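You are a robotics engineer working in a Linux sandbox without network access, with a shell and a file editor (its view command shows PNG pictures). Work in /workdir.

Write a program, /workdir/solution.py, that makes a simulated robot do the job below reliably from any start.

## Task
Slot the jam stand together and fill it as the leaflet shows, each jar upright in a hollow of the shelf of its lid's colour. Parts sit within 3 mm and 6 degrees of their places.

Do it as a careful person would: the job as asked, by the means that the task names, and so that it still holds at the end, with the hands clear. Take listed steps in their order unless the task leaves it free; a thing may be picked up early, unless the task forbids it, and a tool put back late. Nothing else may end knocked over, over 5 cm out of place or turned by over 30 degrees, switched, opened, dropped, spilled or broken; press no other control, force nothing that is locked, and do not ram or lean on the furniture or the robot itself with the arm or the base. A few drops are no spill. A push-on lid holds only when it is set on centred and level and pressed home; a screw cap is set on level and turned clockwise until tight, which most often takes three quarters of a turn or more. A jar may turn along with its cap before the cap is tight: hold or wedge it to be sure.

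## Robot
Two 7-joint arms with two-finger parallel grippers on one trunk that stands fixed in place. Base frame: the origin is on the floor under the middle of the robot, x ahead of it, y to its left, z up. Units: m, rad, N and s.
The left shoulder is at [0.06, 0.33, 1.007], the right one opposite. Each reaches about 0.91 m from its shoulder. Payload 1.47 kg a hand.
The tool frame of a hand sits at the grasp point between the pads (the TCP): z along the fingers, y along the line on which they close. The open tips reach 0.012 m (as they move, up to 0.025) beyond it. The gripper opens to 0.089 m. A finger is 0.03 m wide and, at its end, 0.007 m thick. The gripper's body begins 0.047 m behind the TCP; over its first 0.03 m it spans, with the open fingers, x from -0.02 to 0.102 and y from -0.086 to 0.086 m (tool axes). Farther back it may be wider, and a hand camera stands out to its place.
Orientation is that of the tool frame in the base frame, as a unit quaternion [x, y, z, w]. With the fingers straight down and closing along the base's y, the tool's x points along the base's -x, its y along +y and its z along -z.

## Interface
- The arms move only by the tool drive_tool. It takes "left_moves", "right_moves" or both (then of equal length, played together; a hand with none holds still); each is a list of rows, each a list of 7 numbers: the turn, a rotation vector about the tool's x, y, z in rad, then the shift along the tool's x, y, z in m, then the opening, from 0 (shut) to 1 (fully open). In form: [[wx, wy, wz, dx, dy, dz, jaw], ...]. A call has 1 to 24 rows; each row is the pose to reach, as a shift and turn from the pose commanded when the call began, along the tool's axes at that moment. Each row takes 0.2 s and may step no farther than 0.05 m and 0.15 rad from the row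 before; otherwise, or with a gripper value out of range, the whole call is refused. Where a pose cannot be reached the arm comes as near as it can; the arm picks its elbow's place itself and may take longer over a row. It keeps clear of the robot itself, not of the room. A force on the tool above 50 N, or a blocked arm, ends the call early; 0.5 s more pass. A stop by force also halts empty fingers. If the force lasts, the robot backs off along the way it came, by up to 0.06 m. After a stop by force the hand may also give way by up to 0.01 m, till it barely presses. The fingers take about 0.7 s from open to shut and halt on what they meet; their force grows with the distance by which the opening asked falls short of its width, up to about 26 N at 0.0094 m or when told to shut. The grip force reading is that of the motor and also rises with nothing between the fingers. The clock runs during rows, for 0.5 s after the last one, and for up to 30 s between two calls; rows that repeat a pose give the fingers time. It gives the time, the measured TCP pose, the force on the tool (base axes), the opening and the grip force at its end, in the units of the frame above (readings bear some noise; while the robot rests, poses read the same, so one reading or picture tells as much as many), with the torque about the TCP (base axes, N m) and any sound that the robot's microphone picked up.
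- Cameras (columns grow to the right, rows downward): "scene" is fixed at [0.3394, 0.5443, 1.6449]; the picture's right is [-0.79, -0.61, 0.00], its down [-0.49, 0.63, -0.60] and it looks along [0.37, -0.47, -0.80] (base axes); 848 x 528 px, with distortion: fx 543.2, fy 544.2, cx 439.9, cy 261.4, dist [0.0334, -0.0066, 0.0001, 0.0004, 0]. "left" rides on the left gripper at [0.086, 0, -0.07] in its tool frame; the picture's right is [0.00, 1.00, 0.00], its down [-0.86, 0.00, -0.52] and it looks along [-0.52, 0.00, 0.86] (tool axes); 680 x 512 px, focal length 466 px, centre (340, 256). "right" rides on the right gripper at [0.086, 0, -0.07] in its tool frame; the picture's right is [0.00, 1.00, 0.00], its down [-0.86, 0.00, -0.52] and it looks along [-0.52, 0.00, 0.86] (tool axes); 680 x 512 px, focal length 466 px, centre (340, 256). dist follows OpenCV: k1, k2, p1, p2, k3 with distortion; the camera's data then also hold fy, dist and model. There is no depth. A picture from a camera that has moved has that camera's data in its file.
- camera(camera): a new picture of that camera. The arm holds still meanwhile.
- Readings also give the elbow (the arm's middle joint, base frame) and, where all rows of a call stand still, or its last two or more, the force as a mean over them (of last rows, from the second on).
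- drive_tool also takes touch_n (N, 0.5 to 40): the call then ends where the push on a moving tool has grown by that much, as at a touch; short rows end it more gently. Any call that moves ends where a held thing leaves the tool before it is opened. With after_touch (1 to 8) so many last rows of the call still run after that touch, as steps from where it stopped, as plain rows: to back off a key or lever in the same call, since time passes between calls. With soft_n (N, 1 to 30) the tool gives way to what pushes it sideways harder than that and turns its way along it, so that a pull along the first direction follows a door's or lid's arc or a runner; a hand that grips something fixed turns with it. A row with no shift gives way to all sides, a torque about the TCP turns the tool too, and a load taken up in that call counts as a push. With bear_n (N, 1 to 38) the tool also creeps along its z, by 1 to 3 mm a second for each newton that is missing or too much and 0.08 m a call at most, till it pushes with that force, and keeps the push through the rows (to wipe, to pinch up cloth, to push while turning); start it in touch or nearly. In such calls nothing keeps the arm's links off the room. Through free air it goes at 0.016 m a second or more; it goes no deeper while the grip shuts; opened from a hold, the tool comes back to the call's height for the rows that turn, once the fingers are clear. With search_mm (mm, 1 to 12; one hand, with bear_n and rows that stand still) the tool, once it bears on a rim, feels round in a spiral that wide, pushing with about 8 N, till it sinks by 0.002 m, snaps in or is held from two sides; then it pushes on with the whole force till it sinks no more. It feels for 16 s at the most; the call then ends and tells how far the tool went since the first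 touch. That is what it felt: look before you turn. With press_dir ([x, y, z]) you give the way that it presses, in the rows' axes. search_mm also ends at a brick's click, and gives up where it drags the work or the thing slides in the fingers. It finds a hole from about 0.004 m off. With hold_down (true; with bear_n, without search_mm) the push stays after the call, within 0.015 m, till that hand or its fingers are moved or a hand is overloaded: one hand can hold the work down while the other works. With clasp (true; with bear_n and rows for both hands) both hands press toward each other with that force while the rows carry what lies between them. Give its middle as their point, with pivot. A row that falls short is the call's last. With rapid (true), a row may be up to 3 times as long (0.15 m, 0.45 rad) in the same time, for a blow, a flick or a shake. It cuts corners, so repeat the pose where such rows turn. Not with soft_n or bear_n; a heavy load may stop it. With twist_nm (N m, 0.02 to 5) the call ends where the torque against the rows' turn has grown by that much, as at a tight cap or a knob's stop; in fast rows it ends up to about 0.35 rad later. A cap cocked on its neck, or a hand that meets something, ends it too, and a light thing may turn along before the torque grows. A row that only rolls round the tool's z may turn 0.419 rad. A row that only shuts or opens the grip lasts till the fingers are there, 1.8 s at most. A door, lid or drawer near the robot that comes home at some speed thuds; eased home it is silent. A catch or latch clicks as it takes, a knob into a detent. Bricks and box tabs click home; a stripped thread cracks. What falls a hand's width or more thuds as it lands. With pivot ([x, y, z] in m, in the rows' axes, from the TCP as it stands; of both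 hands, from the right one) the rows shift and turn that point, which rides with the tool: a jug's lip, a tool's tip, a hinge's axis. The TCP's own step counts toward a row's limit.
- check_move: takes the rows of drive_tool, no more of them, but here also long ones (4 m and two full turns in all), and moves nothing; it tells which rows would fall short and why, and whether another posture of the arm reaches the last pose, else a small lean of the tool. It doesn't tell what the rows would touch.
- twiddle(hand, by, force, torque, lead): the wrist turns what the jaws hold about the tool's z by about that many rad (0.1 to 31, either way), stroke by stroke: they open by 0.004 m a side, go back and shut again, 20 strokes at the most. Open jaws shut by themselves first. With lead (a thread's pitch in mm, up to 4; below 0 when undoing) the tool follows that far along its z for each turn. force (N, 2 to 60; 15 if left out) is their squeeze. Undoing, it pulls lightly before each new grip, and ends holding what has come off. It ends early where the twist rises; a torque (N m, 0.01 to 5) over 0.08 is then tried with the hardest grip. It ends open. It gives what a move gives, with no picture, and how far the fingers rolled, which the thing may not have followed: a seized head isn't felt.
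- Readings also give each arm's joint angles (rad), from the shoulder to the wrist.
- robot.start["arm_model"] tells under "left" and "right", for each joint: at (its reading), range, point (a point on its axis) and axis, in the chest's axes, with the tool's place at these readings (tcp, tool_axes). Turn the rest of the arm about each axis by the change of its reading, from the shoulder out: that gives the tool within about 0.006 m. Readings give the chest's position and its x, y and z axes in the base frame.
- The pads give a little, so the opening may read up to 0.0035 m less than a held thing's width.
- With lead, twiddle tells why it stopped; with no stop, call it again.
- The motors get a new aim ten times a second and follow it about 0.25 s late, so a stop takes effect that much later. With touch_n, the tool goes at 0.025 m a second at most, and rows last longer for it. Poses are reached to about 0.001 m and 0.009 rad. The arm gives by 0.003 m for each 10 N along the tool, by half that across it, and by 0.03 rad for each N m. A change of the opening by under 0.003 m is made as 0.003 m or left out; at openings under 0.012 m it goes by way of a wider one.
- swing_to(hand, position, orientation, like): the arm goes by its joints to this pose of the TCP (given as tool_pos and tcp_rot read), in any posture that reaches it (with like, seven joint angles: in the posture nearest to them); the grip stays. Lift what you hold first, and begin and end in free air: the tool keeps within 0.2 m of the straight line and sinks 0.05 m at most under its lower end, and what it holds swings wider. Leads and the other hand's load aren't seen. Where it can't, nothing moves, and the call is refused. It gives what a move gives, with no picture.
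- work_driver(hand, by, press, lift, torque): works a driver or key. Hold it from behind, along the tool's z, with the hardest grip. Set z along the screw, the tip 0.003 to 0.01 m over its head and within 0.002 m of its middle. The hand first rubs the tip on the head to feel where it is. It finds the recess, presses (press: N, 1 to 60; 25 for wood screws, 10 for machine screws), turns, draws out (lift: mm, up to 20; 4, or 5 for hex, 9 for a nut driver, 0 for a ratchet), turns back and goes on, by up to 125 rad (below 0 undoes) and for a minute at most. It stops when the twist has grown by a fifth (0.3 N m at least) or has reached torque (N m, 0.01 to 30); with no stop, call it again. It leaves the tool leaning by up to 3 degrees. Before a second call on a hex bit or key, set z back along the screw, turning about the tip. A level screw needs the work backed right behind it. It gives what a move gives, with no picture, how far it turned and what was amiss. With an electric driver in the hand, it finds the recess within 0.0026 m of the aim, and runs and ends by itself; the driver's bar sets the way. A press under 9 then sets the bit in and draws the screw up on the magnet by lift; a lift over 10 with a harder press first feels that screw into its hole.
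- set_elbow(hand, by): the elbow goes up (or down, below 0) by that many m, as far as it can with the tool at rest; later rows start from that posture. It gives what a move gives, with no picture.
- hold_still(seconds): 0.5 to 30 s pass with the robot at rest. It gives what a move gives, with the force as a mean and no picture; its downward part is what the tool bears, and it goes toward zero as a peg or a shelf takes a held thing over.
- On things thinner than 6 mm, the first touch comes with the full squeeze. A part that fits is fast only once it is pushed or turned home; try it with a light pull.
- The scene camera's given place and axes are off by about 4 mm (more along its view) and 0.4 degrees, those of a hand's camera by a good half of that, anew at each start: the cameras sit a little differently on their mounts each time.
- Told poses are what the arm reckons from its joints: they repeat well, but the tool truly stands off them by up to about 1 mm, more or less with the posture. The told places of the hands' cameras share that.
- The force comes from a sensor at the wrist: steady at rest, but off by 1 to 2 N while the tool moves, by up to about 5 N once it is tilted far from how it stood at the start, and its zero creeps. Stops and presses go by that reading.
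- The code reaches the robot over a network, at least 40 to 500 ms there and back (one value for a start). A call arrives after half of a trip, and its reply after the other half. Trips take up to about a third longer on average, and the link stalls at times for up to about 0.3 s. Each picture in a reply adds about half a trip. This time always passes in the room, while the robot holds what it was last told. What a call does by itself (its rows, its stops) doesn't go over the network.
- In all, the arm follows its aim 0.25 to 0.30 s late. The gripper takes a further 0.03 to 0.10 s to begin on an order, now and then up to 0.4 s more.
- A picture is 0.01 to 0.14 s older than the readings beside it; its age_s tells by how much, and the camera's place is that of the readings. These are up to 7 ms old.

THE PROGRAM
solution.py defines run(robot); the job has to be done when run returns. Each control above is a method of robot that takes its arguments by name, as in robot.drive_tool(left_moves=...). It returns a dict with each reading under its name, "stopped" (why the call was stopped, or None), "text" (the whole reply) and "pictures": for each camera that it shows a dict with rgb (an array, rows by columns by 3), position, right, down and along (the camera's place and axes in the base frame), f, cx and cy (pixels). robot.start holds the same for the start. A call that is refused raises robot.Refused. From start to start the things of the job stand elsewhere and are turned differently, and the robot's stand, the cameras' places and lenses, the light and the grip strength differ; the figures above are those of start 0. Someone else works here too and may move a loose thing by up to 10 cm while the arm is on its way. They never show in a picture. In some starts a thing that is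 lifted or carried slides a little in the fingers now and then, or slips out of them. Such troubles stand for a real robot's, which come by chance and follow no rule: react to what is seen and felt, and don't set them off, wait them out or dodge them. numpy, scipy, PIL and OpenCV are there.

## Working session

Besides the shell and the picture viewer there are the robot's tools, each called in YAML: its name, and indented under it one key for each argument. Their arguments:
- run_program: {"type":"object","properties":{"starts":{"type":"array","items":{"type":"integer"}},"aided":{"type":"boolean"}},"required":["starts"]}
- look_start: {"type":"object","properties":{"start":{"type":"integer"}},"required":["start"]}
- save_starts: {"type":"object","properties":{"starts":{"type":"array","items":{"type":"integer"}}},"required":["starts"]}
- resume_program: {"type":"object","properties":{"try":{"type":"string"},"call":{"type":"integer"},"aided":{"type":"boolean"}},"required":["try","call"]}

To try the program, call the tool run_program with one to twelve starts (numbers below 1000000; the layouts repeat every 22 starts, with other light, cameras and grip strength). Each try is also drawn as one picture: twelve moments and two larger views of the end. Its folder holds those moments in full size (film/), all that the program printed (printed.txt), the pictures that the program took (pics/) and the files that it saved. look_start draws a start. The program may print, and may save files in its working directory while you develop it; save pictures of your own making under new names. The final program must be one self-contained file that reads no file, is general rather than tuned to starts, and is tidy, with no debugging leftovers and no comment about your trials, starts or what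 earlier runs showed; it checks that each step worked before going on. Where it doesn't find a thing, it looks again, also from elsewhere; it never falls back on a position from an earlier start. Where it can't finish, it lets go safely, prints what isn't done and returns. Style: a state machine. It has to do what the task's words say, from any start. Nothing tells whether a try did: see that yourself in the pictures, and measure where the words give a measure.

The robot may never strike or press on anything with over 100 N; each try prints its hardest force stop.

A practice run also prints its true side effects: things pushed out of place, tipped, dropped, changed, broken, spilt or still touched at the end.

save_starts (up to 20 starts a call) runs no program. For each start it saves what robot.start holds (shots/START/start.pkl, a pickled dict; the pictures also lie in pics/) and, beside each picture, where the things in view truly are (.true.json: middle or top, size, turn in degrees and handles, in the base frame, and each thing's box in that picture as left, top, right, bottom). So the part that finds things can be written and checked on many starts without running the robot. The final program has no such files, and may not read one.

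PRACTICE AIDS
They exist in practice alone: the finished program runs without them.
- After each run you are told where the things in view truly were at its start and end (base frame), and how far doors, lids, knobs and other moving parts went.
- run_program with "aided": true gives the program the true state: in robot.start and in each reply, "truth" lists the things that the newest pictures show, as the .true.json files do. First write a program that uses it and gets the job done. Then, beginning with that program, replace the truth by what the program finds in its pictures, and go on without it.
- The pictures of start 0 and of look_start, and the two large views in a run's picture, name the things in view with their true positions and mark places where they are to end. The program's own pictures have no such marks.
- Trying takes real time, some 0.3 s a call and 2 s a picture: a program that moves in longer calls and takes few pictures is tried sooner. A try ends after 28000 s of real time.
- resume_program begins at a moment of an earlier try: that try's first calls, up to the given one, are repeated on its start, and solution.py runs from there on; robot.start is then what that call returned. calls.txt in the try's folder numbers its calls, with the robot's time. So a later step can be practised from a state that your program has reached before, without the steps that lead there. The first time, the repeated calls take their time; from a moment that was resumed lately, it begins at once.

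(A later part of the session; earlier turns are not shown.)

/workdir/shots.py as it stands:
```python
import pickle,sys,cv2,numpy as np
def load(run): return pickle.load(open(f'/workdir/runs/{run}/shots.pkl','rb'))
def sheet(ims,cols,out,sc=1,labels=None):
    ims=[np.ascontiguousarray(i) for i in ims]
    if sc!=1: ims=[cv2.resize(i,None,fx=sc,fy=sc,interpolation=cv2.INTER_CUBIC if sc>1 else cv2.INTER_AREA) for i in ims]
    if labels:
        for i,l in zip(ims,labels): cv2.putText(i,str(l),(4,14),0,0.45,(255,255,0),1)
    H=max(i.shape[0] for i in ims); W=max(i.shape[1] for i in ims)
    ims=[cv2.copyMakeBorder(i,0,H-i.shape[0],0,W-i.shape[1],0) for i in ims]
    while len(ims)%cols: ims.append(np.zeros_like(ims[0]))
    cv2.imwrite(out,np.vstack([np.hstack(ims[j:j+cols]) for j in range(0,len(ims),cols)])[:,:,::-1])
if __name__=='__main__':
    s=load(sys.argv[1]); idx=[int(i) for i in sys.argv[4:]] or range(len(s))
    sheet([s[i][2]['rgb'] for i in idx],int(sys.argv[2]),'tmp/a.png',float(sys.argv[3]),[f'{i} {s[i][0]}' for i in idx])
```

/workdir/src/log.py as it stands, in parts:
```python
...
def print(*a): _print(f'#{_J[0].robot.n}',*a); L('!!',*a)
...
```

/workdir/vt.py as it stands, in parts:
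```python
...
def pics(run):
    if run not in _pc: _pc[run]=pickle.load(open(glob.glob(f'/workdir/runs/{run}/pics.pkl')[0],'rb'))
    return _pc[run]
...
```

run_program:
  starts: [151,156,159,168,177,183,191,197]
  aided: true

```text
start 151: the program ran to its end; ended at 1524 s after 626 calls; force stops 0; side effects: none; picture: runs/051_start151/film.png
truly, at the start (base frame, m): slate foot middle [0.549, -0.158, 0.76], turned -179.0 degrees; stepped side middle [0.617, 0.08, 0.815], turned -101.0 degrees; stepped side middle [0.608, 0.035, 0.815], turned -101.0 degrees; red jar shelf middle [0.648, 0.245, 0.768], turned -11.0 degrees; red jam jar middle [0.506, -0.337, 0.776], turned -96.0 degrees; red jam jar middle [0.548, -0.458, 0.776], turned -136.0 degrees; red jam jar middle [0.607, -0.406, 0.776], turned -176.0 degrees; orange jar shelf middle [0.664, 0.331, 0.768], turned -11.0 degrees; orange jam jar middle [0.5, -0.395, 0.776], turned -56.0 degrees; orange jam jar middle [0.56, -0.343, 0.776], turned -96.0 degrees; orange jam jar middle [0.602, -0.463, 0.776], turned -136.0 degrees; purple jar shelf middle [0.631, 0.158, 0.768], turned -11.0 degrees; purple jam jar middle [0.494, -0.453, 0.776], turned -16.0 degrees; purple jam jar middle [0.554, -0.4, 0.776], turned -56.0 degrees; purple jam jar middle [0.613, -0.348, 0.776], turned -96.0 degrees; rimmed jar board middle [0.554, -0.4, 0.756], turned -96.0 degrees
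truly, at the end (base frame, m): slate foot middle [0.549, -0.158, 0.76], turned -179.0 degrees; stepped side middle [0.645, -0.157, 0.816], turned -179.0 degrees; stepped side middle [0.453, -0.159, 0.816], turned -179.0 degrees; red jar shelf middle [0.548, -0.097, 0.811], turned 0.0 degrees; red jam jar middle [0.548, -0.097, 0.831], turned 93.0 degrees; red jam jar middle [0.49, -0.097, 0.831], turned -10.0 degrees; orange jar shelf middle [0.549, -0.158, 0.84], turned 1.0 degrees; orange jam jar middle [0.549, -0.158, 0.86], turned -40.0 degrees; orange jam jar middle [0.491, -0.158, 0.86], turned 145.0 degrees; orange jam jar middle [0.607, -0.156, 0.859], turned -1.0 degrees; purple jar shelf middle [0.55, -0.219, 0.867], turned 1.0 degrees; purple jam jar middle [0.491, -0.22, 0.887], turned -7.0 degrees; purple jam jar middle [0.55, -0.219, 0.887], turned -50.0 degrees
#94 press [('2.3', 'side', -3), ('2.0', 'side', -3), ('2.7', 'side', 1)]
#111 press [('2.0', 'side', -3), ('1.9', 'side', -3)]
#283 CARRY: the part left the fingers
#346 APPROACH: the orange jar is not where it was
#365 CARRY: the part left the fingers
#434 CARRY: the part left the fingers
#504 CARRY: the part left the fingers
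#625 The stand is built and filled.
#626 t 1522.9 MB 506

start 156: the program ran to its end; ended at 1537 s after 508 calls; force stops 0; side effects: none; picture: runs/051_start156/film.png
truly, at the start (base frame, m): slate foot middle [0.404, -0.063, 0.76], turned -81.0 degrees; stepped side middle [0.342, 0.152, 0.815], turned -92.0 degrees; stepped side middle [0.34, 0.107, 0.815], turned -92.0 degrees; red jar shelf middle [0.347, 0.32, 0.768], turned -2.0 degrees; red jam jar middle [0.287, -0.256, 0.776], turned -89.0 degrees; red jam jar middle [0.343, -0.371, 0.776], turned -129.0 degrees; red jam jar middle [0.396, -0.312, 0.776], turned -169.0 degrees; orange jar shelf middle [0.349, 0.408, 0.768], turned -2.0 degrees; orange jam jar middle [0.288, -0.314, 0.776], turned -49.0 degrees; orange jam jar middle [0.341, -0.255, 0.776], turned -89.0 degrees; orange jam jar middle [0.397, -0.37, 0.776], turned -129.0 degrees; purple jar shelf middle [0.344, 0.232, 0.768], turned -2.0 degrees; purple jam jar middle [0.289, -0.372, 0.776], turned -9.0 degrees; purple jam jar middle [0.342, -0.313, 0.776], turned -49.0 degrees; purple jam jar middle [0.395, -0.254, 0.776], turned -89.0 degrees; rimmed jar board middle [0.342, -0.313, 0.756], turned -89.0 degrees
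truly, at the end (base frame, m): slate foot middle [0.404, -0.063, 0.76], turned -82.0 degrees; stepped side middle [0.418, -0.158, 0.817], turned -82.0 degrees; stepped side middle [0.39, 0.032, 0.817], turned -81.0 degrees; red jar shelf middle [0.344, -0.072, 0.811], turned -81.0 degrees; red jam jar middle [0.287, -0.256, 0.776], turned -89.0 degrees; red jam jar middle [0.344, -0.37, 0.776], turned -129.0 degrees; red jam jar middle [0.396, -0.312, 0.776], turned -169.0 degrees; orange jar shelf middle [0.404, -0.063, 0.839], turned -82.0 degrees; orange jam jar middle [0.289, -0.313, 0.776], turned -49.0 degrees; orange jam jar middle [0.341, -0.255, 0.776], turned -89.0 degrees; orange jam jar middle [0.397, -0.37, 0.776], turned -129.0 degrees; purple jar shelf middle [0.465, -0.055, 0.867], turned -82.0 degrees; purple jam jar middle [0.465, -0.055, 0.887], turned -30.0 degrees; purple jam jar middle [0.47, -0.225, 0.771], turned -97.0 degrees; purple jam jar middle [0.457, 0.002, 0.887], turned -96.0 degrees
#79 CARRY: the part left the fingers
#273 CARRY: the part left the fingers
#300 APPROACH: the purple jar is not where it was
#318 APPROACH: the purple jar is not where it was
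#439 APPROACH: the purple jar is not where it was
#507 Not done: still to be put in: purple jar, orange jar, orange jar, orange jar, red jar, red jar, red jar
#508 t 1536.3 MB 503

start 159: the program ran to its end; ended at 2072 s after 824 calls; force stops 0; side effects: jam strawberry1 was dropped, not set down; jam apricot1 was dropped, not set down; jam strawberry2 was dropped, not set down; jam blueberry1 was dropped, not set down; jam apricot2 was dropped, not set down; picture: runs/051_start159/film.png
truly, at the start (base frame, m): slate foot middle [0.656, -0.126, 0.76], turned 166.0 degrees; stepped side middle [0.709, 0.089, 0.815], turned -94.0 degrees; stepped side middle [0.706, 0.044, 0.815], turned -94.0 degrees; red jar shelf middle [0.72, 0.257, 0.768], turned -4.0 degrees; red jam jar middle [0.596, -0.315, 0.776], turned -92.0 degrees; red jam jar middle [0.647, -0.433, 0.776], turned -132.0 degrees; red jam jar middle [0.702, -0.376, 0.776], turned -172.0 degrees; orange jar shelf middle [0.726, 0.344, 0.768], turned -4.0 degrees; orange jam jar middle [0.594, -0.373, 0.776], turned -52.0 degrees; orange jam jar middle [0.65, -0.317, 0.776], turned -92.0 degrees; orange jam jar middle [0.701, -0.434, 0.776], turned -132.0 degrees; purple jar shelf middle [0.714, 0.169, 0.768], turned -4.0 degrees; purple jam jar middle [0.593, -0.431, 0.776], turned -12.0 degrees; purple jam jar middle [0.648, -0.375, 0.776], turned -52.0 degrees; purple jam jar middle [0.704, -0.318, 0.776], turned -92.0 degrees; rimmed jar board middle [0.648, -0.375, 0.756], turned -92.0 degrees
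truly, at the end (base frame, m): slate foot middle [0.656, -0.126, 0.76], turned 166.0 degrees; stepped side middle [0.563, -0.103, 0.816], turned 166.0 degrees; stepped side middle [0.75, -0.149, 0.816], turned 166.0 degrees; red jar shelf middle [0.671, -0.067, 0.811], turned -14.0 degrees; red jam jar middle [0.728, -0.081, 0.831], turned 25.0 degrees; red jam jar middle [0.615, -0.053, 0.831], turned -130.0 degrees; red jam jar middle [0.672, -0.067, 0.831], turned 54.0 degrees; orange jar shelf middle [0.656, -0.126, 0.839], turned -14.0 degrees; orange jam jar middle [0.656, -0.125, 0.859], turned -7.0 degrees; orange jam jar middle [0.713, -0.139, 0.859], turned -98.0 degrees; orange jam jar middle [0.6, -0.112, 0.859], turned 159.0 degrees; purple jar shelf middle [0.641, -0.185, 0.867], turned -14.0 degrees; purple jam jar middle [0.586, -0.171, 0.887], turned -11.0 degrees; purple jam jar middle [0.698, -0.199, 0.887], turned -55.0 degrees; purple jam jar middle [0.642, -0.185, 0.887], turned 148.0 degrees
#50 CARRY: the side has slid in the fingers
#80 press [('1.9', 'side', -1)]
#163 press [('1.6', 'purple shelf', 1)]
#223 press [('1.2', 'purple shelf', -3)]
#240 press [('1.3', 'orange shelf', -3), ('1.4', 'orange shelf', -3)]
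#299 press [('1.2', 'red shelf', -3), ('1.3', 'red shelf', -3)]
#359 CARRY: the part left the fingers
#440 APPROACH: the orange jar is not where it was
#460 CARRY: the part left the fingers
#570 CARRY: the part left the fingers
#636 APPROACH: the orange jar is not where it was
#652 APPROACH: the orange jar is not where it was
#725 CARRY: the part left the fingers
#823 The stand is built and filled.
#824 t 2071.7 MB 505

start 168: the program ran to its end; ended at 1048 s after 569 calls; force stops 0; side effects: none; picture: runs/051_start168/film.png
truly, at the start (base frame, m): slate foot middle [0.604, -0.141, 0.76], turned -100.0 degrees; stepped side middle [0.597, 0.105, 0.815], turned -98.0 degrees; stepped side middle [0.591, 0.061, 0.815], turned -98.0 degrees; red jar shelf middle [0.621, 0.272, 0.768], turned -8.0 degrees; red jam jar middle [0.461, -0.307, 0.776], turned -99.0 degrees; red jam jar middle [0.495, -0.43, 0.776], turned -139.0 degrees; red jam jar middle [0.558, -0.381, 0.776], turned -179.0 degrees; orange jar shelf middle [0.634, 0.359, 0.768], turned -8.0 degrees; orange jam jar middle [0.451, -0.364, 0.776], turned -59.0 degrees; orange jam jar middle [0.514, -0.316, 0.776], turned -99.0 degrees; orange jam jar middle [0.548, -0.439, 0.776], turned -139.0 degrees; purple jar shelf middle [0.608, 0.184, 0.768], turned -8.0 degrees; purple jam jar middle [0.442, -0.421, 0.776], turned -19.0 degrees; purple jam jar middle [0.505, -0.373, 0.776], turned -59.0 degrees; purple jam jar middle [0.567, -0.324, 0.776], turned -99.0 degrees; rimmed jar board middle [0.505, -0.373, 0.756], turned -99.0 degrees
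truly, at the end (base frame, m): slate foot middle [0.604, -0.141, 0.76], turned -100.0 degrees; stepped side middle [0.621, -0.046, 0.816], turned -100.0 degrees; stepped side middle [0.587, -0.235, 0.816], turned -100.0 degrees; red jar shelf middle [0.544, -0.13, 0.811], turned -100.0 degrees; red jam jar middle [0.553, -0.073, 0.831], turned -35.0 degrees; orange jar shelf middle [0.604, -0.141, 0.839], turned -100.0 degrees; orange jam jar middle [0.604, -0.141, 0.859], turned -162.0 degrees; orange jam jar middle [0.614, -0.084, 0.859], turned -138.0 degrees; orange jam jar middle [0.594, -0.197, 0.859], turned -34.0 degrees; purple jar shelf middle [0.664, -0.151, 0.867], turned 80.0 degrees; purple jam jar middle [0.655, -0.208, 0.887], turned 31.0 degrees; purple jam jar middle [0.674, -0.094, 0.887], turned -16.0 degrees; purple jam jar middle [0.665, -0.151, 0.887], turned 176.0 degrees
#221 press [('1.7', 'red shelf', -3)]
#275 CARRY: the part left the fingers
#345 CARRY: the part left the fingers
#420 CARRY: the part left the fingers
#496 CARRY: the part left the fingers
#568 The stand is built and filled.
#569 t 1047.9 MB 503

start 177: the program ran to its end; ended at 1235 s after 620 calls; force stops 0; side effects: none; picture: runs/051_start177/film.png
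truly, at the start (base frame, m): slate foot middle [0.494, -0.031, 0.76], turned -173.0 degrees; stepped side middle [0.42, 0.192, 0.815], turned -79.0 degrees; stepped side middle [0.428, 0.148, 0.815], turned -79.0 degrees; red jar shelf middle [0.389, 0.358, 0.768], turned 11.0 degrees; red jam jar middle [0.461, -0.227, 0.776], turned -72.0 degrees; red jam jar middle [0.549, -0.321, 0.776], turned -112.0 degrees; red jam jar middle [0.582, -0.249, 0.776], turned -152.0 degrees; orange jar shelf middle [0.373, 0.444, 0.768], turned 11.0 degrees; orange jam jar middle [0.479, -0.282, 0.776], turned -32.0 degrees; orange jam jar middle [0.512, -0.21, 0.776], turned -72.0 degrees; orange jam jar middle [0.6, -0.304, 0.776], turned -112.0 degrees; purple jar shelf middle [0.405, 0.271, 0.768], turned 11.0 degrees; purple jam jar middle [0.497, -0.338, 0.776], turned 8.0 degrees; purple jam jar middle [0.53, -0.266, 0.776], turned -32.0 degrees; purple jam jar middle [0.563, -0.193, 0.776], turned -72.0 degrees; rimmed jar board middle [0.53, -0.266, 0.756], turned -72.0 degrees
truly, at the end (base frame, m): slate foot middle [0.494, -0.031, 0.76], turned -173.0 degrees; stepped side middle [0.399, -0.042, 0.816], turned -173.0 degrees; stepped side middle [0.59, -0.02, 0.816], turned -173.0 degrees; red jar shelf middle [0.487, 0.03, 0.811], turned -173.0 degrees; red jam jar middle [0.545, 0.037, 0.831], turned 55.0 degrees; red jam jar middle [0.488, 0.03, 0.831], turned 89.0 degrees; red jam jar middle [0.43, 0.024, 0.831], turned 51.0 degrees; orange jar shelf middle [0.494, -0.031, 0.839], turned 6.0 degrees; orange jam jar middle [0.552, -0.024, 0.859], turned -9.0 degrees; orange jam jar middle [0.495, -0.031, 0.859], turned -21.0 degrees; orange jam jar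 middle [0.436, -0.037, 0.859], turned -27.0 degrees; purple jar shelf middle [0.501, -0.091, 0.867], turned -174.0 degrees; purple jam jar middle [0.501, -0.091, 0.887], turned 9.0 degrees; purple jam jar middle [0.444, -0.097, 0.887], turned 105.0 degrees; purple jam jar middle [0.559, -0.085, 0.887], turned -82.0 degrees
#190 SEAT: the part left the fingers
#248 CARRY: the part left the fingers
#300 CARRY: the part left the fingers
#372 CARRY: the part left the fingers
#446 CARRY: the part left the fingers
#521 CARRY: the part left the fingers
#619 The stand is built and filled.
#620 t 1234.4 MB 509

start 183: the program ran to its end; ended at 776 s after 395 calls; force stops 0; side effects: none; picture: runs/051_start183/film.png
truly, at the start (base frame, m): slate foot middle [0.609, 0.018, 0.76], turned -78.0 degrees; stepped side middle [0.563, 0.256, 0.815], turned -88.0 degrees; stepped side middle [0.565, 0.211, 0.815], turned -88.0 degrees; red jar shelf middle [0.556, 0.423, 0.768], turned 2.0 degrees; red jam jar middle [0.572, -0.167, 0.776], turned -77.0 degrees; red jam jar middle [0.652, -0.267, 0.776], turned -117.0 degrees; red jam jar middle [0.691, -0.198, 0.776], turned -157.0 degrees; orange jar shelf middle [0.553, 0.511, 0.768], turned 2.0 degrees; orange jam jar middle [0.586, -0.223, 0.776], turned -37.0 degrees; orange jam jar middle [0.625, -0.155, 0.776], turned -77.0 degrees; orange jam jar middle [0.704, -0.255, 0.776], turned -117.0 degrees; purple jar shelf middle [0.56, 0.336, 0.768], turned 2.0 degrees; purple jam jar middle [0.599, -0.28, 0.776], turned 3.0 degrees; purple jam jar middle [0.638, -0.211, 0.776], turned -37.0 degrees; purple jam jar middle [0.678, -0.142, 0.776], turned -77.0 degrees; rimmed jar board middle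 [0.638, -0.211, 0.756], turned -77.0 degrees
truly, at the end (base frame, m): slate foot middle [0.609, 0.018, 0.76], turned -78.0 degrees; stepped side middle [0.594, 0.102, 0.823], turned -78.0 degrees; stepped side middle [0.639, -0.061, 0.796], turned -94.0 degrees; red jar shelf middle [0.556, 0.423, 0.768], turned 2.0 degrees; red jam jar middle [0.573, -0.167, 0.776], turned -77.0 degrees; red jam jar middle [0.652, -0.267, 0.776], turned -117.0 degrees; red jam jar middle [0.691, -0.199, 0.776], turned -157.0 degrees; orange jar shelf middle [0.53, 0.01, 0.775], turned 161.0 degrees; orange jam jar middle [0.586, -0.223, 0.776], turned -37.0 degrees; orange jam jar middle [0.625, -0.155, 0.776], turned -77.0 degrees; orange jam jar middle [0.704, -0.255, 0.776], turned -117.0 degrees; purple jar shelf middle [0.675, 0.022, 0.828], turned -79.0 degrees; purple jam jar middle [0.6, -0.278, 0.776], turned 3.0 degrees; purple jam jar middle [0.639, -0.211, 0.776], turned -37.0 degrees; purple jam jar middle [0.677, -0.144, 0.776], turned -77.0 degrees; copper hopper middle [0.301, -0.792, 0.773], turned 148.0 degrees
#135 CARRY: the part left the fingers
#162 CARRY: the stand is not where it was
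#165 CARRY: the stand is not where it was
#181 SEAT: the orange shelf does not go in
#197 SEAT: the orange shelf does not go in
#213 SEAT: the orange shelf does not go in
#229 SEAT: the orange shelf does not go in
#251 press [('4.4', 'side', 1)]
#251 press [('4.4', 'side', 1)]
#251 press [('4.4', 'side', 1)]
#266 CARRY: the side has slid in the fingers
#272 GAUGE: the other hand's camera does not find its bearings
#278 CARRY: the stand is not where it was
#284 GAUGE: the side is not seen in the fingers
#292 GAUGE: the side is not seen in the fingers
#300 GAUGE: the side is not seen in the fingers
#337 SEAT: the arm fell short
#354 SEAT: the arm fell short
#371 SEAT: the arm fell short
#387 SEAT: the arm fell short
#394 Not done: still to be put in: side, purple shelf, orange shelf, red shelf, purple jar, purple jar, purple jar, orange jar, orange jar, orange jar, red jar, red jar, red jar
#394 Not done: more than 3 mm off: side
#395 t 775.4 MB 504

start 191: the program ran to its end; ended at 1344 s after 593 calls; force stops 0; side effects: jam apricot0 was dropped, not set down; jam strawberry1 was dropped, not set down; jam apricot2 was dropped, not set down; picture: runs/051_start191/film.png
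truly, at the start (base frame, m): slate foot middle [0.605, -0.444, 0.76], turned -120.0 degrees; stepped side middle [0.7, -0.241, 0.815], turned -131.0 degrees; stepped side middle [0.671, -0.275, 0.815], turned -131.0 degrees; red jar shelf middle [0.809, -0.113, 0.768], turned -41.0 degrees; red jam jar middle [0.402, -0.54, 0.776], turned -121.0 degrees; red jam jar middle [0.389, -0.667, 0.776], turned -161.0 degrees; red jam jar middle [0.465, -0.645, 0.776], turned 159.0 degrees; orange jar shelf middle [0.866, -0.047, 0.768], turned -41.0 degrees; orange jam jar middle [0.372, -0.59, 0.776], turned -81.0 degrees; orange jam jar middle [0.448, -0.568, 0.776], turned -121.0 degrees; orange jam jar middle [0.435, -0.695, 0.776], turned -161.0 degrees; purple jar shelf middle [0.752, -0.18, 0.768], turned -41.0 degrees; purple jam jar middle [0.342, -0.639, 0.776], turned -41.0 degrees; purple jam jar middle [0.418, -0.618, 0.776], turned -81.0 degrees; purple jam jar middle [0.495, -0.596, 0.776], turned -121.0 degrees; rimmed jar board middle [0.418, -0.618, 0.756], turned -121.0 degrees
truly, at the end (base frame, m): slate foot middle [0.605, -0.444, 0.76], turned -120.0 degrees; stepped side middle [0.653, -0.36, 0.817], turned -119.0 degrees; stepped side middle [0.558, -0.527, 0.817], turned -120.0 degrees; red jar shelf middle [0.552, -0.414, 0.811], turned -120.0 degrees; red jam jar middle [0.581, -0.364, 0.831], turned -32.0 degrees; red jam jar middle [0.553, -0.414, 0.831], turned -127.0 degrees; red jam jar middle [0.523, -0.465, 0.831], turned -76.0 degrees; orange jar shelf middle [0.605, -0.444, 0.839], turned -120.0 degrees; orange jam jar middle [0.576, -0.494, 0.859], turned 45.0 degrees; orange jam jar middle [0.605, -0.443, 0.859], turned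 44.0 degrees; orange jam jar middle [0.633, -0.394, 0.859], turned 120.0 degrees; purple jar shelf middle [0.658, -0.474, 0.867], turned -120.0 degrees; purple jam jar middle [0.658, -0.474, 0.887], turned -56.0 degrees; purple jam jar middle [0.63, -0.524, 0.887], turned -171.0 degrees; purple jam jar middle [0.688, -0.424, 0.887], turned 138.0 degrees; rimmed jar board middle [0.417, -0.618, 0.756], turned -121.0 degrees
#252 CARRY: the part left the fingers
#323 CARRY: the part left the fingers
#396 CARRY: the part left the fingers
#433 CHECK: the orange jar is not where it was put
#448 APPROACH: the place is out of reach
#519 CARRY: the part left the fingers
#592 The stand is built and filled.
#593 t 1343.2 MB 505

start 197: the program ran to its end; ended at 2239 s after 724 calls; force stops 0; side effects: jam strawberry0 broken; spilled 24 ml or g; something was spilt; picture: runs/051_start197/film.png
truly, at the start (base frame, m): slate foot middle [0.631, -0.149, 0.76], turned -95.0 degrees; stepped side middle [0.705, 0.056, 0.815], turned -90.0 degrees; stepped side middle [0.704, 0.011, 0.815], turned -90.0 degrees; red jar shelf middle [0.706, 0.224, 0.768], turned 0.0 degrees; red jam jar middle [0.575, -0.326, 0.776], turned -98.0 degrees; red jam jar middle [0.613, -0.448, 0.776], turned -138.0 degrees; red jam jar middle [0.674, -0.398, 0.776], turned -178.0 degrees; orange jar shelf middle [0.707, 0.312, 0.768], turned 0.0 degrees; orange jam jar middle [0.567, -0.383, 0.776], turned -58.0 degrees; orange jam jar middle [0.628, -0.333, 0.776], turned -98.0 degrees; orange jam jar middle [0.666, -0.455, 0.776], turned -138.0 degrees; purple jar shelf middle [0.706, 0.136, 0.768], turned 0.0 degrees; purple jam jar middle [0.559, -0.44, 0.776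], turned -18.0 degrees; purple jam jar middle [0.62, -0.39, 0.776], turned -58.0 degrees; purple jam jar middle [0.682, -0.34, 0.776], turned -98.0 degrees; ribbed parts board middle [0.706, 0.174, 0.759], turned -90.0 degrees
truly, at the end (base frame, m): slate foot middle [0.631, -0.149, 0.76], turned -95.0 degrees; stepped side middle [0.638, -0.053, 0.816], turned -95.0 degrees; stepped side middle [0.623, -0.244, 0.816], turned -95.0 degrees; red jar shelf middle [0.57, -0.144, 0.812], turned 85.0 degrees; red jam jar middle [-5.688, 5.468, -60.004], turned -65.0 degrees; red jam jar middle [0.575, -0.085, 0.831], turned -7.0 degrees; red jam jar middle [0.571, -0.144, 0.832], turned -168.0 degrees; orange jar shelf middle [0.631, -0.149, 0.839], turned -94.0 degrees; orange jam jar middle [0.627, -0.206, 0.859], turned 68.0 degrees; orange jam jar middle [0.631, -0.148, 0.859], turned 92.0 degrees; orange jam jar middle [0.635, -0.091, 0.86], turned -51.0 degrees; purple jar shelf middle [0.692, -0.154, 0.867], turned 86.0 degrees; purple jam jar middle [0.696, -0.096, 0.887], turned -128.0 degrees; purple jam jar middle [0.686, -0.212, 0.887], turned -4.0 degrees; purple jam jar middle [0.691, -0.153, 0.887], turned -178.0 degrees
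#246 CARRY: the part left the fingers
#359 CARRY: the part left the fingers
#429 CARRY: the part left the fingers
#507 CARRY: the part left the fingers
#723 Not done: still to be put in: red jar
#724 t 2238.2 MB 505
```

```bash
cd /workdir; cat lg.sh br.sh pv.py; ./lg.sh 051_183 100 200 | cut -c1-190 | head -190
```

```text
#!/bin/sh
# lg.sh 013_7 from to
awk -v a=$2 -v b=$3 '{if(match($0,/#[0-9]+/))n=substr($0,RSTART+1,RLENGTH-1)+0} n>=a&&n<=b' runs/$(echo $1|sed 's/_/_start/')/log.txt | grep -v "swing by.*dq0.0" | sed 's/the force on the tool changed by as much.*/TOUCH/' | cut -c1-170
#!/bin/sh
# brief log: states, plans, finds, setbacks
./lg.sh $1 $2 $3 | grep -E "^!!|==|found|forget|SOUND|REFUSED|^(SEEK|INSPECT|PRESS)| off " | cut -c1-150
exec(open('/workdir/vt.py').read())
cols=int(sys.argv[1]); sc=float(sys.argv[2]); it=[(a.split(':')[0],int(i)) for a in sys.argv[3:] for i in a.split(':')[1].split(',')]
it=[(r.replace('_','_start') if 'start' not in r else r,i) for r,i in it]
sheet([pdraw(r,i,sc) for r,i in it],cols,'/workdir/tmp/a.png',1,[f"{r}:{i} {pics(r)[i]['state']}" for r,i in it])
  #100 t187 l n34  at[664.5 29.4 946.8] err[0.3 0.0 -0.1] F[0.3 0.6 -0.6] w58.0  [0.3 0.8 0.3 0.9 -0.2 1.4 -0.8]
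  #102 pic 25 left
     fit shelf n166 s0.94 d[-2.8 -0.1 -0.1 0.1 0.2 0.1]
     fit stand n147 s0.93 d[0.2 0.0 -1.4 -0.2 -0.3 -0.1]
     fit side n61 s0.90 d[0.0 0.1 0.2 -0.0 -0.0 0.0]
     fit side n0 s0.00 d[-0.0 -0.0 -0.0 0.0 0.0 0.0]
SEAT #102 t188
  #103 t190 l n6  at[664.1 29.8 912.2] home[-4.3 -0.7 26.4] F[0.4 0.3 -0.3] w58.0  
  #104 t191 l n1 T3 at[663.5 29.6 903.1] home[-4.9 -0.9 17.3] F[0.3 0.9 -0.6] w58.0  
  #105 pic 26 left
     fit shelf n166 s0.94 d[0.5 0.4 0.6 -0.0 0.1 -0.3]
  #106 t192 l n1  at[669.0 30.3 902.6] home[0.6 -0.2 16.5] F[0.2 0.7 -0.4] w58.0  
  #107 t194 l n2 T3 at[668.7 30.2 890.0] home[0.3 -0.3 3.9] F[0.3 0.5 -1.3] w58.0  TOUCH
  #108 t196 l n2 T8 at[668.4 31.6 886.4] home[0.0 1.1 0.3] F[0.9 0.6 0.6] w58.0  TOUCH
RELEASE #108 t196
  #109 t197 l n2  at[667.7 30.5 886.2] home[-0.7 0.0 0.1] F[0.2 0.6 0.1] w70.4  
  #110 t198 l n1  at[668.0 30.9 906.2] home[-0.4 0.4 20.1] F[0.2 0.3 0.0] w70.4  
  #111 t200 l n4  at[663.4 32.8 995.0] home[-5.0 2.3 108.9] F[0.2 0.7 -0.3] w70.0  
CHECK #111 t200
  #112 t202 l n5  at[663.6 32.8 996.3] err[-0.2 0.1 -0.1] F[0.2 0.3 0.1] w70.4  
  #114 pic 27 left
     fit stand n261 s0.86 d[-0.1 -0.3 2.4 -0.4 0.5 0.6]
     fit shelf n254 s0.97 d[0.7 0.6 -1.5 -1.1 -0.1 0.6]
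  off sh[-0.6 -0.4 -0.1]
INSPECT #114 t202
  #115 t208 l n22  at[581.8 -95.9 1061.4] err[-0.6 -0.1 0.4] F[-0.1 0.6 -0.2] w88.8  [0.8 0.6 0.1 1.0 -0.6 1.4 0.3]
  #116 pic 28 left
  #117 t211 l n14  at[462.9 13.1 1036.2] err[-0.1 0.1 -0.1] F[0.0 0.6 -0.3] w88.8  [0.6 -0.3 0.1 2.4 -1.3 0.4 1.2]
  #118 pic 29 left
  #119 t215 l n15  at[532.7 154.1 1037.1] err[0.9 0.1 0.4] F[0.2 0.3 -0.5] w88.8  [1.5 -0.8 -1.3 2.5 -0.9 0.1 0.4]
  #120 pic 30 left
     fit stand n736 s0.93 d[0.5 -0.7 -0.1 0.6 -0.0 0.6]
     fit stand n866 s0.92 d[0.1 -0.9 0.8 0.5 -0.6 0.6]
     fit stand n737 s0.94 d[-0.5 -1.2 -1.1 -0.3 -0.4 0.1]
     fit shelf n865 s0.92 d[-3.2 0.6 -0.3 -0.0 0.0 -0.0]
     fit jar n399 s0.85 d[0.4 2.0 0.0 -0.3 -0.9 0.2]
     fit jar n356 s0.87 d[-1.5 2.7 0.0 -0.3 -0.9 0.2]
     fit jar n328 s0.92 d[2.3 0.1 -0.0 -0.2 -0.9 0.3]
     fit side n520 s0.95 d[0.0 4.9 -0.1 0.0 -0.3 -0.0]
     fit side n516 s0.92 d[0.0 -5.2 -1.7 -0.2 -0.2 0.0]
     fit stand n915 s0.94 d[-0.2 -0.1 -0.0 -0.0 0.0 -0.1]
     fit stand n1079 s0.94 d[-0.1 -0.2 -0.4 -0.0 -0.0 -0.0]
     fit stand n928 s0.93 d[-0.4 0.1 0.4 -0.0 -0.0 0.1]
     fit shelf n865 s0.92 d[-0.5 0.3 0.2 -0.0 -0.0 0.0]
     fit jar n397 s0.85 d[-0.3 0.1 0.0 0.0 -0.0 0.0]
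     fit jar n356 s0.87 d[0.5 0.4 0.0 0.0 -0.0 -0.0]
     fit jar n326 s0.92 d[0.5 0.1 -0.0 0.0 -0.0 0.0]
     fit side n520 s0.95 d[0.0 5.1 -0.1 0.0 -0.3 -0.0]
     fit side n516 s0.92 d[0.1 -4.9 -1.6 -0.2 -0.3 -0.0]
  off si[-1.7 -0.3 -0.0] si[-0.5 -0.3 -0.0] sh[-1.0 -0.7 -0.4]
PLAN #120 t215
  == orange shelf left cost 0.7 lean 0 at[0.0 -21.0 19.5] w16 from[552.8 510.9 773.0] to[608.8 18.7 845.0] 
APPROACH #120 t215
  #121 t219 l n3  at[531.7 154.0 1100.3] err[-0.1 -0.0 0.3] F[0.0 0.4 -0.8] w27.6  
  #122 t222 l swing by[20.6 377.6 -0.5] dq1.8 off0.6 
  #123 t226 l n14  at[552.2 531.4 902.7] err[0.2 -0.4 0.2] F[0.2 0.4 0.0] w27.6  [-0.4 0.3 -0.0 1.9 0.0 1.0 -0.4]
  #125 pic 31 left
     fit shelf n223 s0.98 d[0.0 -0.6 -0.4 -0.1 -0.2 0.3]
  #126 t229 l n9  at[552.1 531.5 814.8] err[-0.0 -0.6 0.0] F[-0.1 0.4 0.3] w27.6  [-0.4 0.4 -0.0 2.0 0.0 0.8 -0.4]
  #127 pic 32 left
     fit shelf n194 s0.95 d[-0.1 -0.3 0.7 -0.1 -0.3 0.0]
GRASP #127 t229
  #128 t232 l n2 T3 at[552.9 532.3 792.0] err[0.6 -0.1 2.4] F[-0.5 0.3 2.1] w27.6  TOUCH
  #129 t232 l n1  at[552.5 532.3 792.6] err[0.2 -0.1 -0.3] F[0.2 0.4 0.0] w27.6  
  #130 t234 l n2  at[552.5 532.3 792.4] err[0.2 -0.1 -0.5] F[0.0 0.3 0.0] w15.6  
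  #131 pic 33 left
     fit shelf n138 s0.91 d[-0.0 0.1 -4.1 -0.6 0.3 0.2]
  #132 t235 l n1  at[552.3 532.1 812.9] err[0.0 -0.3 0.0] F[0.0 0.4 -0.8] w15.6  
CARRY #132 t235
  #135 t248 l n54  at[583.9 13.2 938.7] err[0.6 0.2 14.8] F[0.0 -0.1 -0.3] w5.6  the held thing left the tool; the command [0.5 0.5 0.1 1.4 -0.1 1.2 2.4]
!! CARRY: the part left the fingers
RECOVER #135 t248
  #136 t249 l n2  at[583.6 13.1 938.6] err[0.3 -0.1 -0.3] F[0.2 0.2 -0.1] w5.6  
  #137 t250 l n3  at[583.7 13.7 1018.2] err[0.4 0.5 -0.7] F[0.5 -0.2 -0.2] w5.6  
     forget orange shelf [604.5 17.9 919.8]
SEEK #137 t250
  #139 t257 l n25  at[578.6 -96.3 1009.8] err[1.0 -0.0 -0.7] F[0.4 0.1 -0.3] w88.8  [0.7 0.6 0.3 1.2 -0.7 1.3 0.4]
  #140 pic 34 left
  #141 t261 l n14  at[458.8 12.6 985.6] err[0.5 -0.1 -0.1] F[0.1 0.4 -0.6] w88.8  [0.4 -0.2 0.3 2.4 -1.6 0.3 1.5]
  #142 pic 35 left
  #143 t265 l n15  at[528.5 153.7 986.3] err[1.2 0.1 0.2] F[0.2 0.3 -0.7] w88.8  [1.8 -0.6 -1.5 2.2 -3.1 -0.2 2.7]
  #144 pic 36 left
     fit stand n768 s0.80 d[-3.4 0.9 -0.1 0.5 0.5 0.1]
     fit stand n944 s0.81 d[-1.3 0.7 -0.0 0.5 0.0 0.8]
     fit stand n782 s0.82 d[-0.5 1.9 -1.2 -0.2 -0.0 1.2]
     found orange shelf at[593.3 14.7 852.8] z[-40.7 -9.2 90.9]
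     fit shelf n900 s0.93 d[-2.4 -1.0 2.4 0.3 0.2 -0.1]
     fit shelf n844 s0.97 d[0.3 0.0 -0.0 -0.0 -0.0 -0.0]
     fit jar n385 s0.86 d[1.2 -2.5 0.0 -0.0 0.1 -0.1]
     fit jar n281 s0.89 d[3.9 -2.7 -0.0 -0.0 0.1 -0.2]
     fit jar n243 s0.91 d[-1.7 -0.1 0.0 0.1 0.2 -0.2]
     fit side n334 s0.90 d[0.1 -5.2 -1.6 -0.1 -0.3 -0.0]
     fit side n332 s0.96 d[0.1 3.1 0.6 -0.1 -0.2 -0.0]
     fit stand n1142 s0.93 d[0.2 0.0 -0.1 0.0 -0.0 0.1]
     fit stand n1319 s0.95 d[-0.5 0.4 0.2 -0.0 0.1 -0.1]
     fit stand n1142 s0.92 d[-0.3 -0.4 -0.0 0.1 0.0 -0.2]
     fit shelf n915 s0.92 d[0.7 -0.3 -0.1 0.0 0.0 0.0]
     fit shelf n844 s0.97 d[0.2 0.2 0.2 -0.0 0.0 -0.0]
     fit jar n385 s0.86 d[-0.2 -0.8 0.0 0.0 -0.0 -0.0]
     fit jar n281 s0.89 d[-0.1 -0.2 -0.0 0.0 -0.0 0.0]
     fit jar n244 s0.93 d[0.1 -0.8 -0.0 -0.0 0.0 0.1]
     fit side n334 s0.91 d[0.1 -5.9 -1.7 -0.1 -0.3 0.0]
     fit side n327 s0.96 d[0.1 3.1 0.7 -0.0 -0.3 -0.0]
PLAN #144 t265
  == orange shelf right cost 1.0 lean 0 at[29.0 0.0 19.1] w32 from[593.3 14.7 852.8] to[609.1 18.2 844.7] 
APPROACH #144 t265
  #145 t296 l n4  at[527.6 152.5 1100.4] err[0.3 -1.1 0.4] F[0.6 0.1 -1.3] w88.8  
  #146 t301 l swing by[-197.4 427.6 50.1] dq2.6 off0.0 
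  #147 t302 l n5  at[330.4 579.9 1150.5] err[0.4 -0.1 0.5] F[0.1 0.0 -0.5] w88.8  
  #148 t305 r swing by[262.3 566.2 -50.4] dq1.7 off0.3 
  #149 t308 r n10  at[592.0 -14.0 980.4] err[-0.2 -0.0 -0.1] F[-0.6 0.6 -0.3] w43.2  [0.9 0.2 -0.3 1.9 -0.1 0.6 0.4]
  #151 pic 37 right
     fit shelf n337 s0.97 d[-0.1 -0.1 0.3 -0.3 0.1 -0.5]
  #152 t311 r n9  at[592.6 -14.4 892.2] err[-0.1 0.1 0.0] F[-0.4 0.7 -0.1] w43.2  [0.9 0.4 -0.3 2.0 -0.1 0.4 0.4]
  #153 pic 38 right
     fit shelf n265 s0.94 d[-0.2 0.1 -0.4 0.1 0.0 -0.3]
GRASP #153 t311
  #154 t314 r n2 T3 at[592.4 -14.5 868.1] err[-0.5 0.3 2.2] F[-0.7 0.3 0.4] w43.2  TOUCH
  #155 t314 r n1  at[593.6 -14.9 870.1] err[0.7 -0.1 0.0] F[-0.4 0.4 -0.2] w43.2  
  #156 t316 r n2  at[592.7 -14.6 869.4] err[-0.2 0.2 -0.7] F[-0.3 0.6 0.1] w31.2  
  #157 pic 39 right
     fit shelf n225 s0.97 d[-0.3 -1.9 -3.9 -0.2 0.2 -0.0]
  #158 t318 r n1  at[593.1 -14.7 888.3] err[0.2 0.1 -1.8] F[-0.3 0.5 -2.1] w31.2  
  #159 t319 r n1 T3 at[593.2 -14.6 888.6] err[0.3 0.2 -1.5] F[-0.3 0.4 -2.1] w31.2  
CARRY #159 t319
  #160 t322 r n8  at[609.5 -10.3 923.2] err[-0.1 1.0 -0.3] F[-0.4 0.5 -0.5] w31.2  
  #162 pic 40 right
     fit shelf n226 s0.95 d[-2.0 1.5 -2.1 0.4 0.1 0.1]
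     fit stand n217 s0.15 d[0.1 0.2 -5.4 -0.4 -1.2 0.5]
!! CARRY: the stand is not where it was
RECOVER #162 t324
CARRY #162 t324
  #163 t326 r n5  at[610.0 -11.0 943.4] err[0.5 -0.2 -0.1] F[-0.4 0.6 -1.0] w31.2  
  #165 pic 41 right
     fit shelf n225 s0.94 d[0.3 -0.2 0.1 -0.3 0.1 -0.2]
     fit stand n288 s0.18 d[0.0 0.1 0.4 -0.8 0.1 0.3]
!! CARRY: the stand is not where it was
RECOVER #165 t327
CARRY #165 t327
  #166 t331 r n7  at[592.2 -14.2 969.5] err[-0.3 0.3 -0.0] F[-0.2 0.6 -1.0] w31.2  
  #168 pic 42 right
     fit shelf n228 s0.88 d[0.0 -1.0 2.4 0.2 -0.0 0.2]
SEAT #168 t332
  #169 t334 r n8  at[592.1 -14.3 894.2] home[-0.4 0.0 25.0] F[-0.5 0.3 -1.1] w31.2  
  #170 t335 r n1 T3 at[592.5 -14.2 886.7] home[-0.0 0.1 17.5] F[-0.4 0.5 -0.8] w31.2  
  #171 pic 43 right
     fit shelf n226 s0.96 d[-1.1 0.3 -0.8 -0.2 -0.0 -0.2]
  #172 t336 r n1  at[592.0 -14.1 885.6] home[-0.5 0.4 16.2] F[-0.4 0.5 -0.4] w31.2  
  #173 t337 r n2 T3 at[591.9 -13.8 885.4] home[-0.6 0.7 16.0] F[-0.9 0.3 -0.2] w31.2  TOUCH
  #174 t338 r n2 T5 at[592.1 -13.7 884.9] home[-0.4 0.8 15.5] F[-0.1 0.4 -0.9] w31.2  TOUCH
  #175 t339 r n1  at[591.9 -14.8 886.7] home[-0.6 -0.3 17.3] F[-0.3 0.2 -1.2] w31.2  
  #176 t340 r n1 T3 at[591.9 -14.7 886.4] home[-0.6 -0.2 17.0] F[-0.3 0.3 -1.1] w31.2  
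  #177 pic 44 right
     fit shelf n229 s0.95 d[-0.5 -5.0 -1.8 -0.0 0.2 -0.1]
  #178 t341 r n1  at[591.8 -14.7 885.2] home[-0.6 -0.0 15.9] F[-0.3 0.3 -1.2] w31.2  
  #179 t342 r n2 T3 at[592.0 -14.6 884.8] home[-0.4 0.1 15.5] F[-0.5 0.2 -0.7] w31.2  TOUCH
  #180 t344 r n2 T5 at[592.1 -14.7 884.9] home[-0.3 -0.0 15.6] F[-0.5 0.2 0.2] w31.2  TOUCH
  #181 t345 r n1  at[592.8 -14.7 886.0] home[0.4 -0.0 16.7] F[-0.4 0.2 -1.2] w31.2  
!! SEAT: the orange shelf does not go in
RECOVER #181 t345
CARRY #181 t345
  #182 t347 r n10  at[592.3 -15.0 989.2] err[-0.1 -0.3 -0.1] F[-0.2 0.3 -1.2] w31.2  [0.8 0.2 -0.3 1.9 -0.1 0.7 0.4]
  #184 pic 45 right
     fit shelf n227 s0.87 d[-4.7 0.7 1.8 0.2 -0.4 -0.0]
SEAT #184 t348
  #185 t351 r n9  at[592.2 -14.8 894.5] home[-0.4 -0.4 25.0] F[-0.3 0.4 -1.0] w31.2  [0.8 0.3 -0.3 2.0 -0.1 0.4 0.4]
  #186 t352 r n1 T3 at[592.1 -14.2 886.5] home[-0.5 0.2 17.0] F[-0.2 0.3 -0.8] w31.2  
  #187 pic 46 right
     fit shelf n230 s0.95 d[5.0 -0.3 -0.1 0.2 0.3 -0.4]
  #188 t353 r n1  at[592.2 -14.2 886.5] home[-0.0 0.2 16.7] F[-0.3 0.3 -0.7] w31.2  
  #189 t354 r n2 T3 at[592.6 -14.0 883.2] home[0.4 0.4 13.4] F[-0.1 0.4 -0.1] w31.2  TOUCH
  #190 t355 r n2 T5 at[592.5 -13.9 883.1] home[0.3 0.5 13.3] F[-0.4 0.3 0.7] w31.2  TOUCH
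  #191 t356 r n1  at[591.6 -14.3 885.6] home[-0.6 0.1 15.8] F[-0.4 0.4 -2.0] w31.2  
  #192 t357 r n1 T3 at[591.8 -14.1 886.0] home[-0.4 0.3 16.2] F[-0.3 0.3 -2.1] w31.2  
  #193 pic 47 right
     fit shelf n229 s0.96 d[1.2 -1.2 -2.4 -0.2 0.0 0.3]
  #194 t358 r n1  at[591.8 -14.0 885.8] home[-0.6 0.5 16.3] F[-0.7 0.3 -1.4] w31.2  
  #195 t359 r n2 T3 at[592.3 -14.1 883.7] home[-0.1 0.4 14.2] F[0.0 0.6 -1.1] w31.2  TOUCH
  #196 t360 r n2 T5 at[592.6 -14.2 883.1] home[0.2 0.3 13.6] F[-0.6 0.5 -0.2] w31.2  TOUCH
  #197 t361 r n1  at[592.0 -14.6 886.1] home[-0.4 -0.1 16.6] F[-0.4 0.2 -2.1] w31.2  
!! SEAT: the orange shelf does not go in
RECOVER #197 t361
CARRY #197 t361
  #198 t364 r n11  at[592.2 -15.1 1009.8] err[-0.2 -0.6 0.3] F[-0.4 0.5 -1.2] w31.2  [0.8 0.2 -0.2 1.8 -0.1 0.7 0.4]
  #200 pic 48 right
     fit shelf n228 s0.91 d[-1.1 1.1 3.1 -0.0 0.1 0.0]
SEAT #200 t365
```

View /workdir/runs/051_start183/film.png

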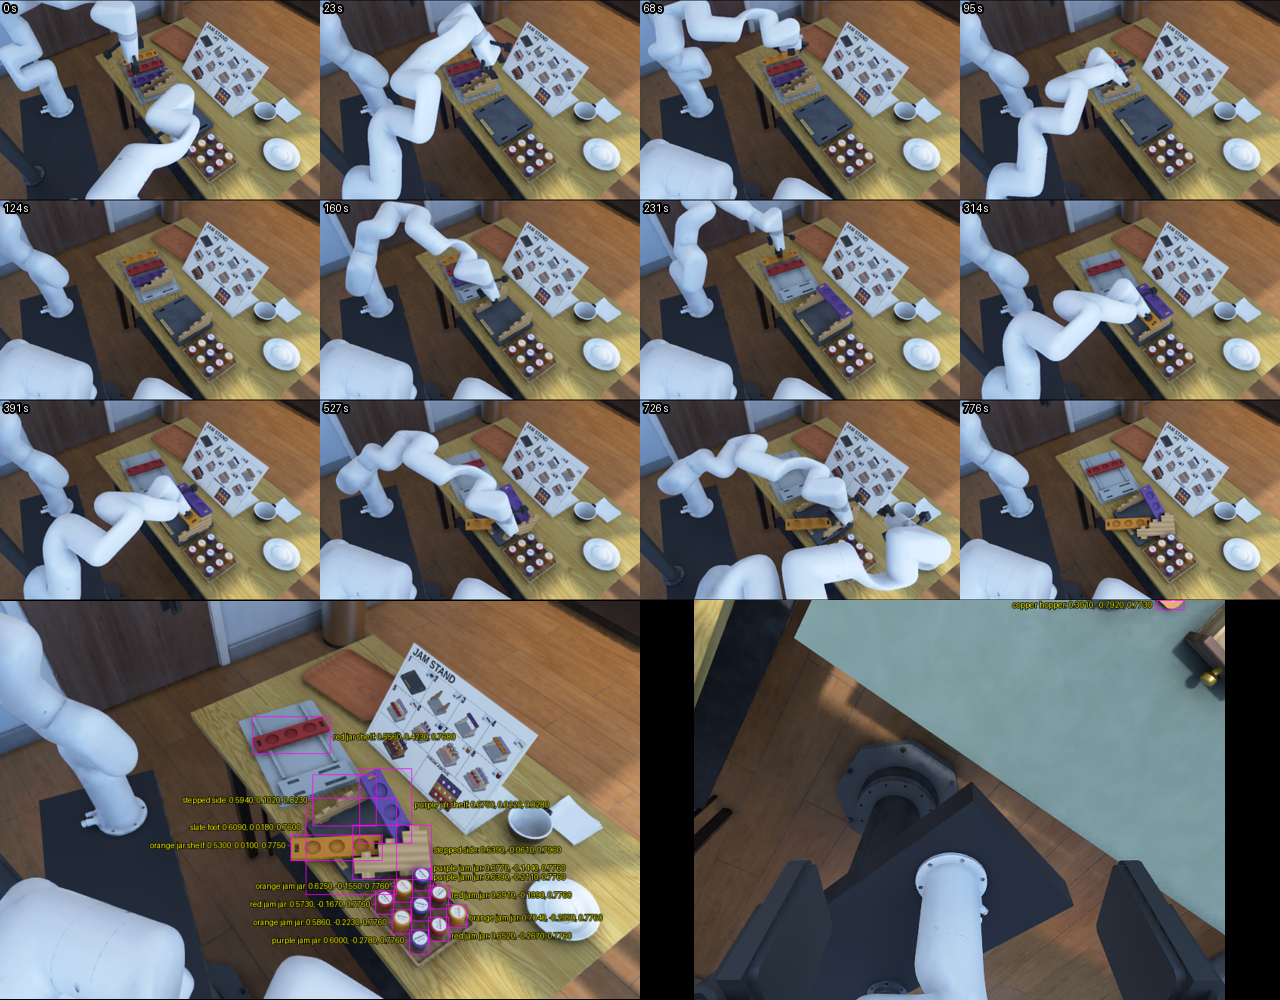

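```bash
cd /workdir && python3 pv.py 3 0.7 051_183:34,35,39,40,41,42 && cat > tmp/t183.py <<'E'
exec(open('/workdir/vt.py').read())
P=pics('051_start183')
for i in list(range(33,62)):
    p=P[i]; t=p['truth'] or []
    if isinstance(t,dict): t=t.get('things',t)
    print(i,p['n'],p['state'],[ (x['name'][:7],np.round(np.array(x.get('middle',x.get('top')))*1e3).astype(int).tolist(),x.get('turn',x.get('turned'))) for x in t if any(k in x['name'] for k in('foot','side','purple jar sh','orange jar sh'))])
E
python3 tmp/t183.py 2>&1 | cut -c1-230
```

```text
Traceback (most recent call last):
  File "/workdir/tmp/t183.py", line 6, in <module>
    print(i,p['n'],p['state'],[ (x['name'][:7],np.round(np.array(x.get('middle',x.get('top')))*1e3).astype(int).tolist(),x.get('turn',x.get('turned'))) for x in t if any(k in x['name'] for k in('foot','side','purple jar sh','orang
                                                        ~~~~~~~~~~~~~~~~~~~~~~~~~~~~~~~~~~~~~~^~~~
TypeError: unsupported operand type(s) for *: 'NoneType' and 'float'
```

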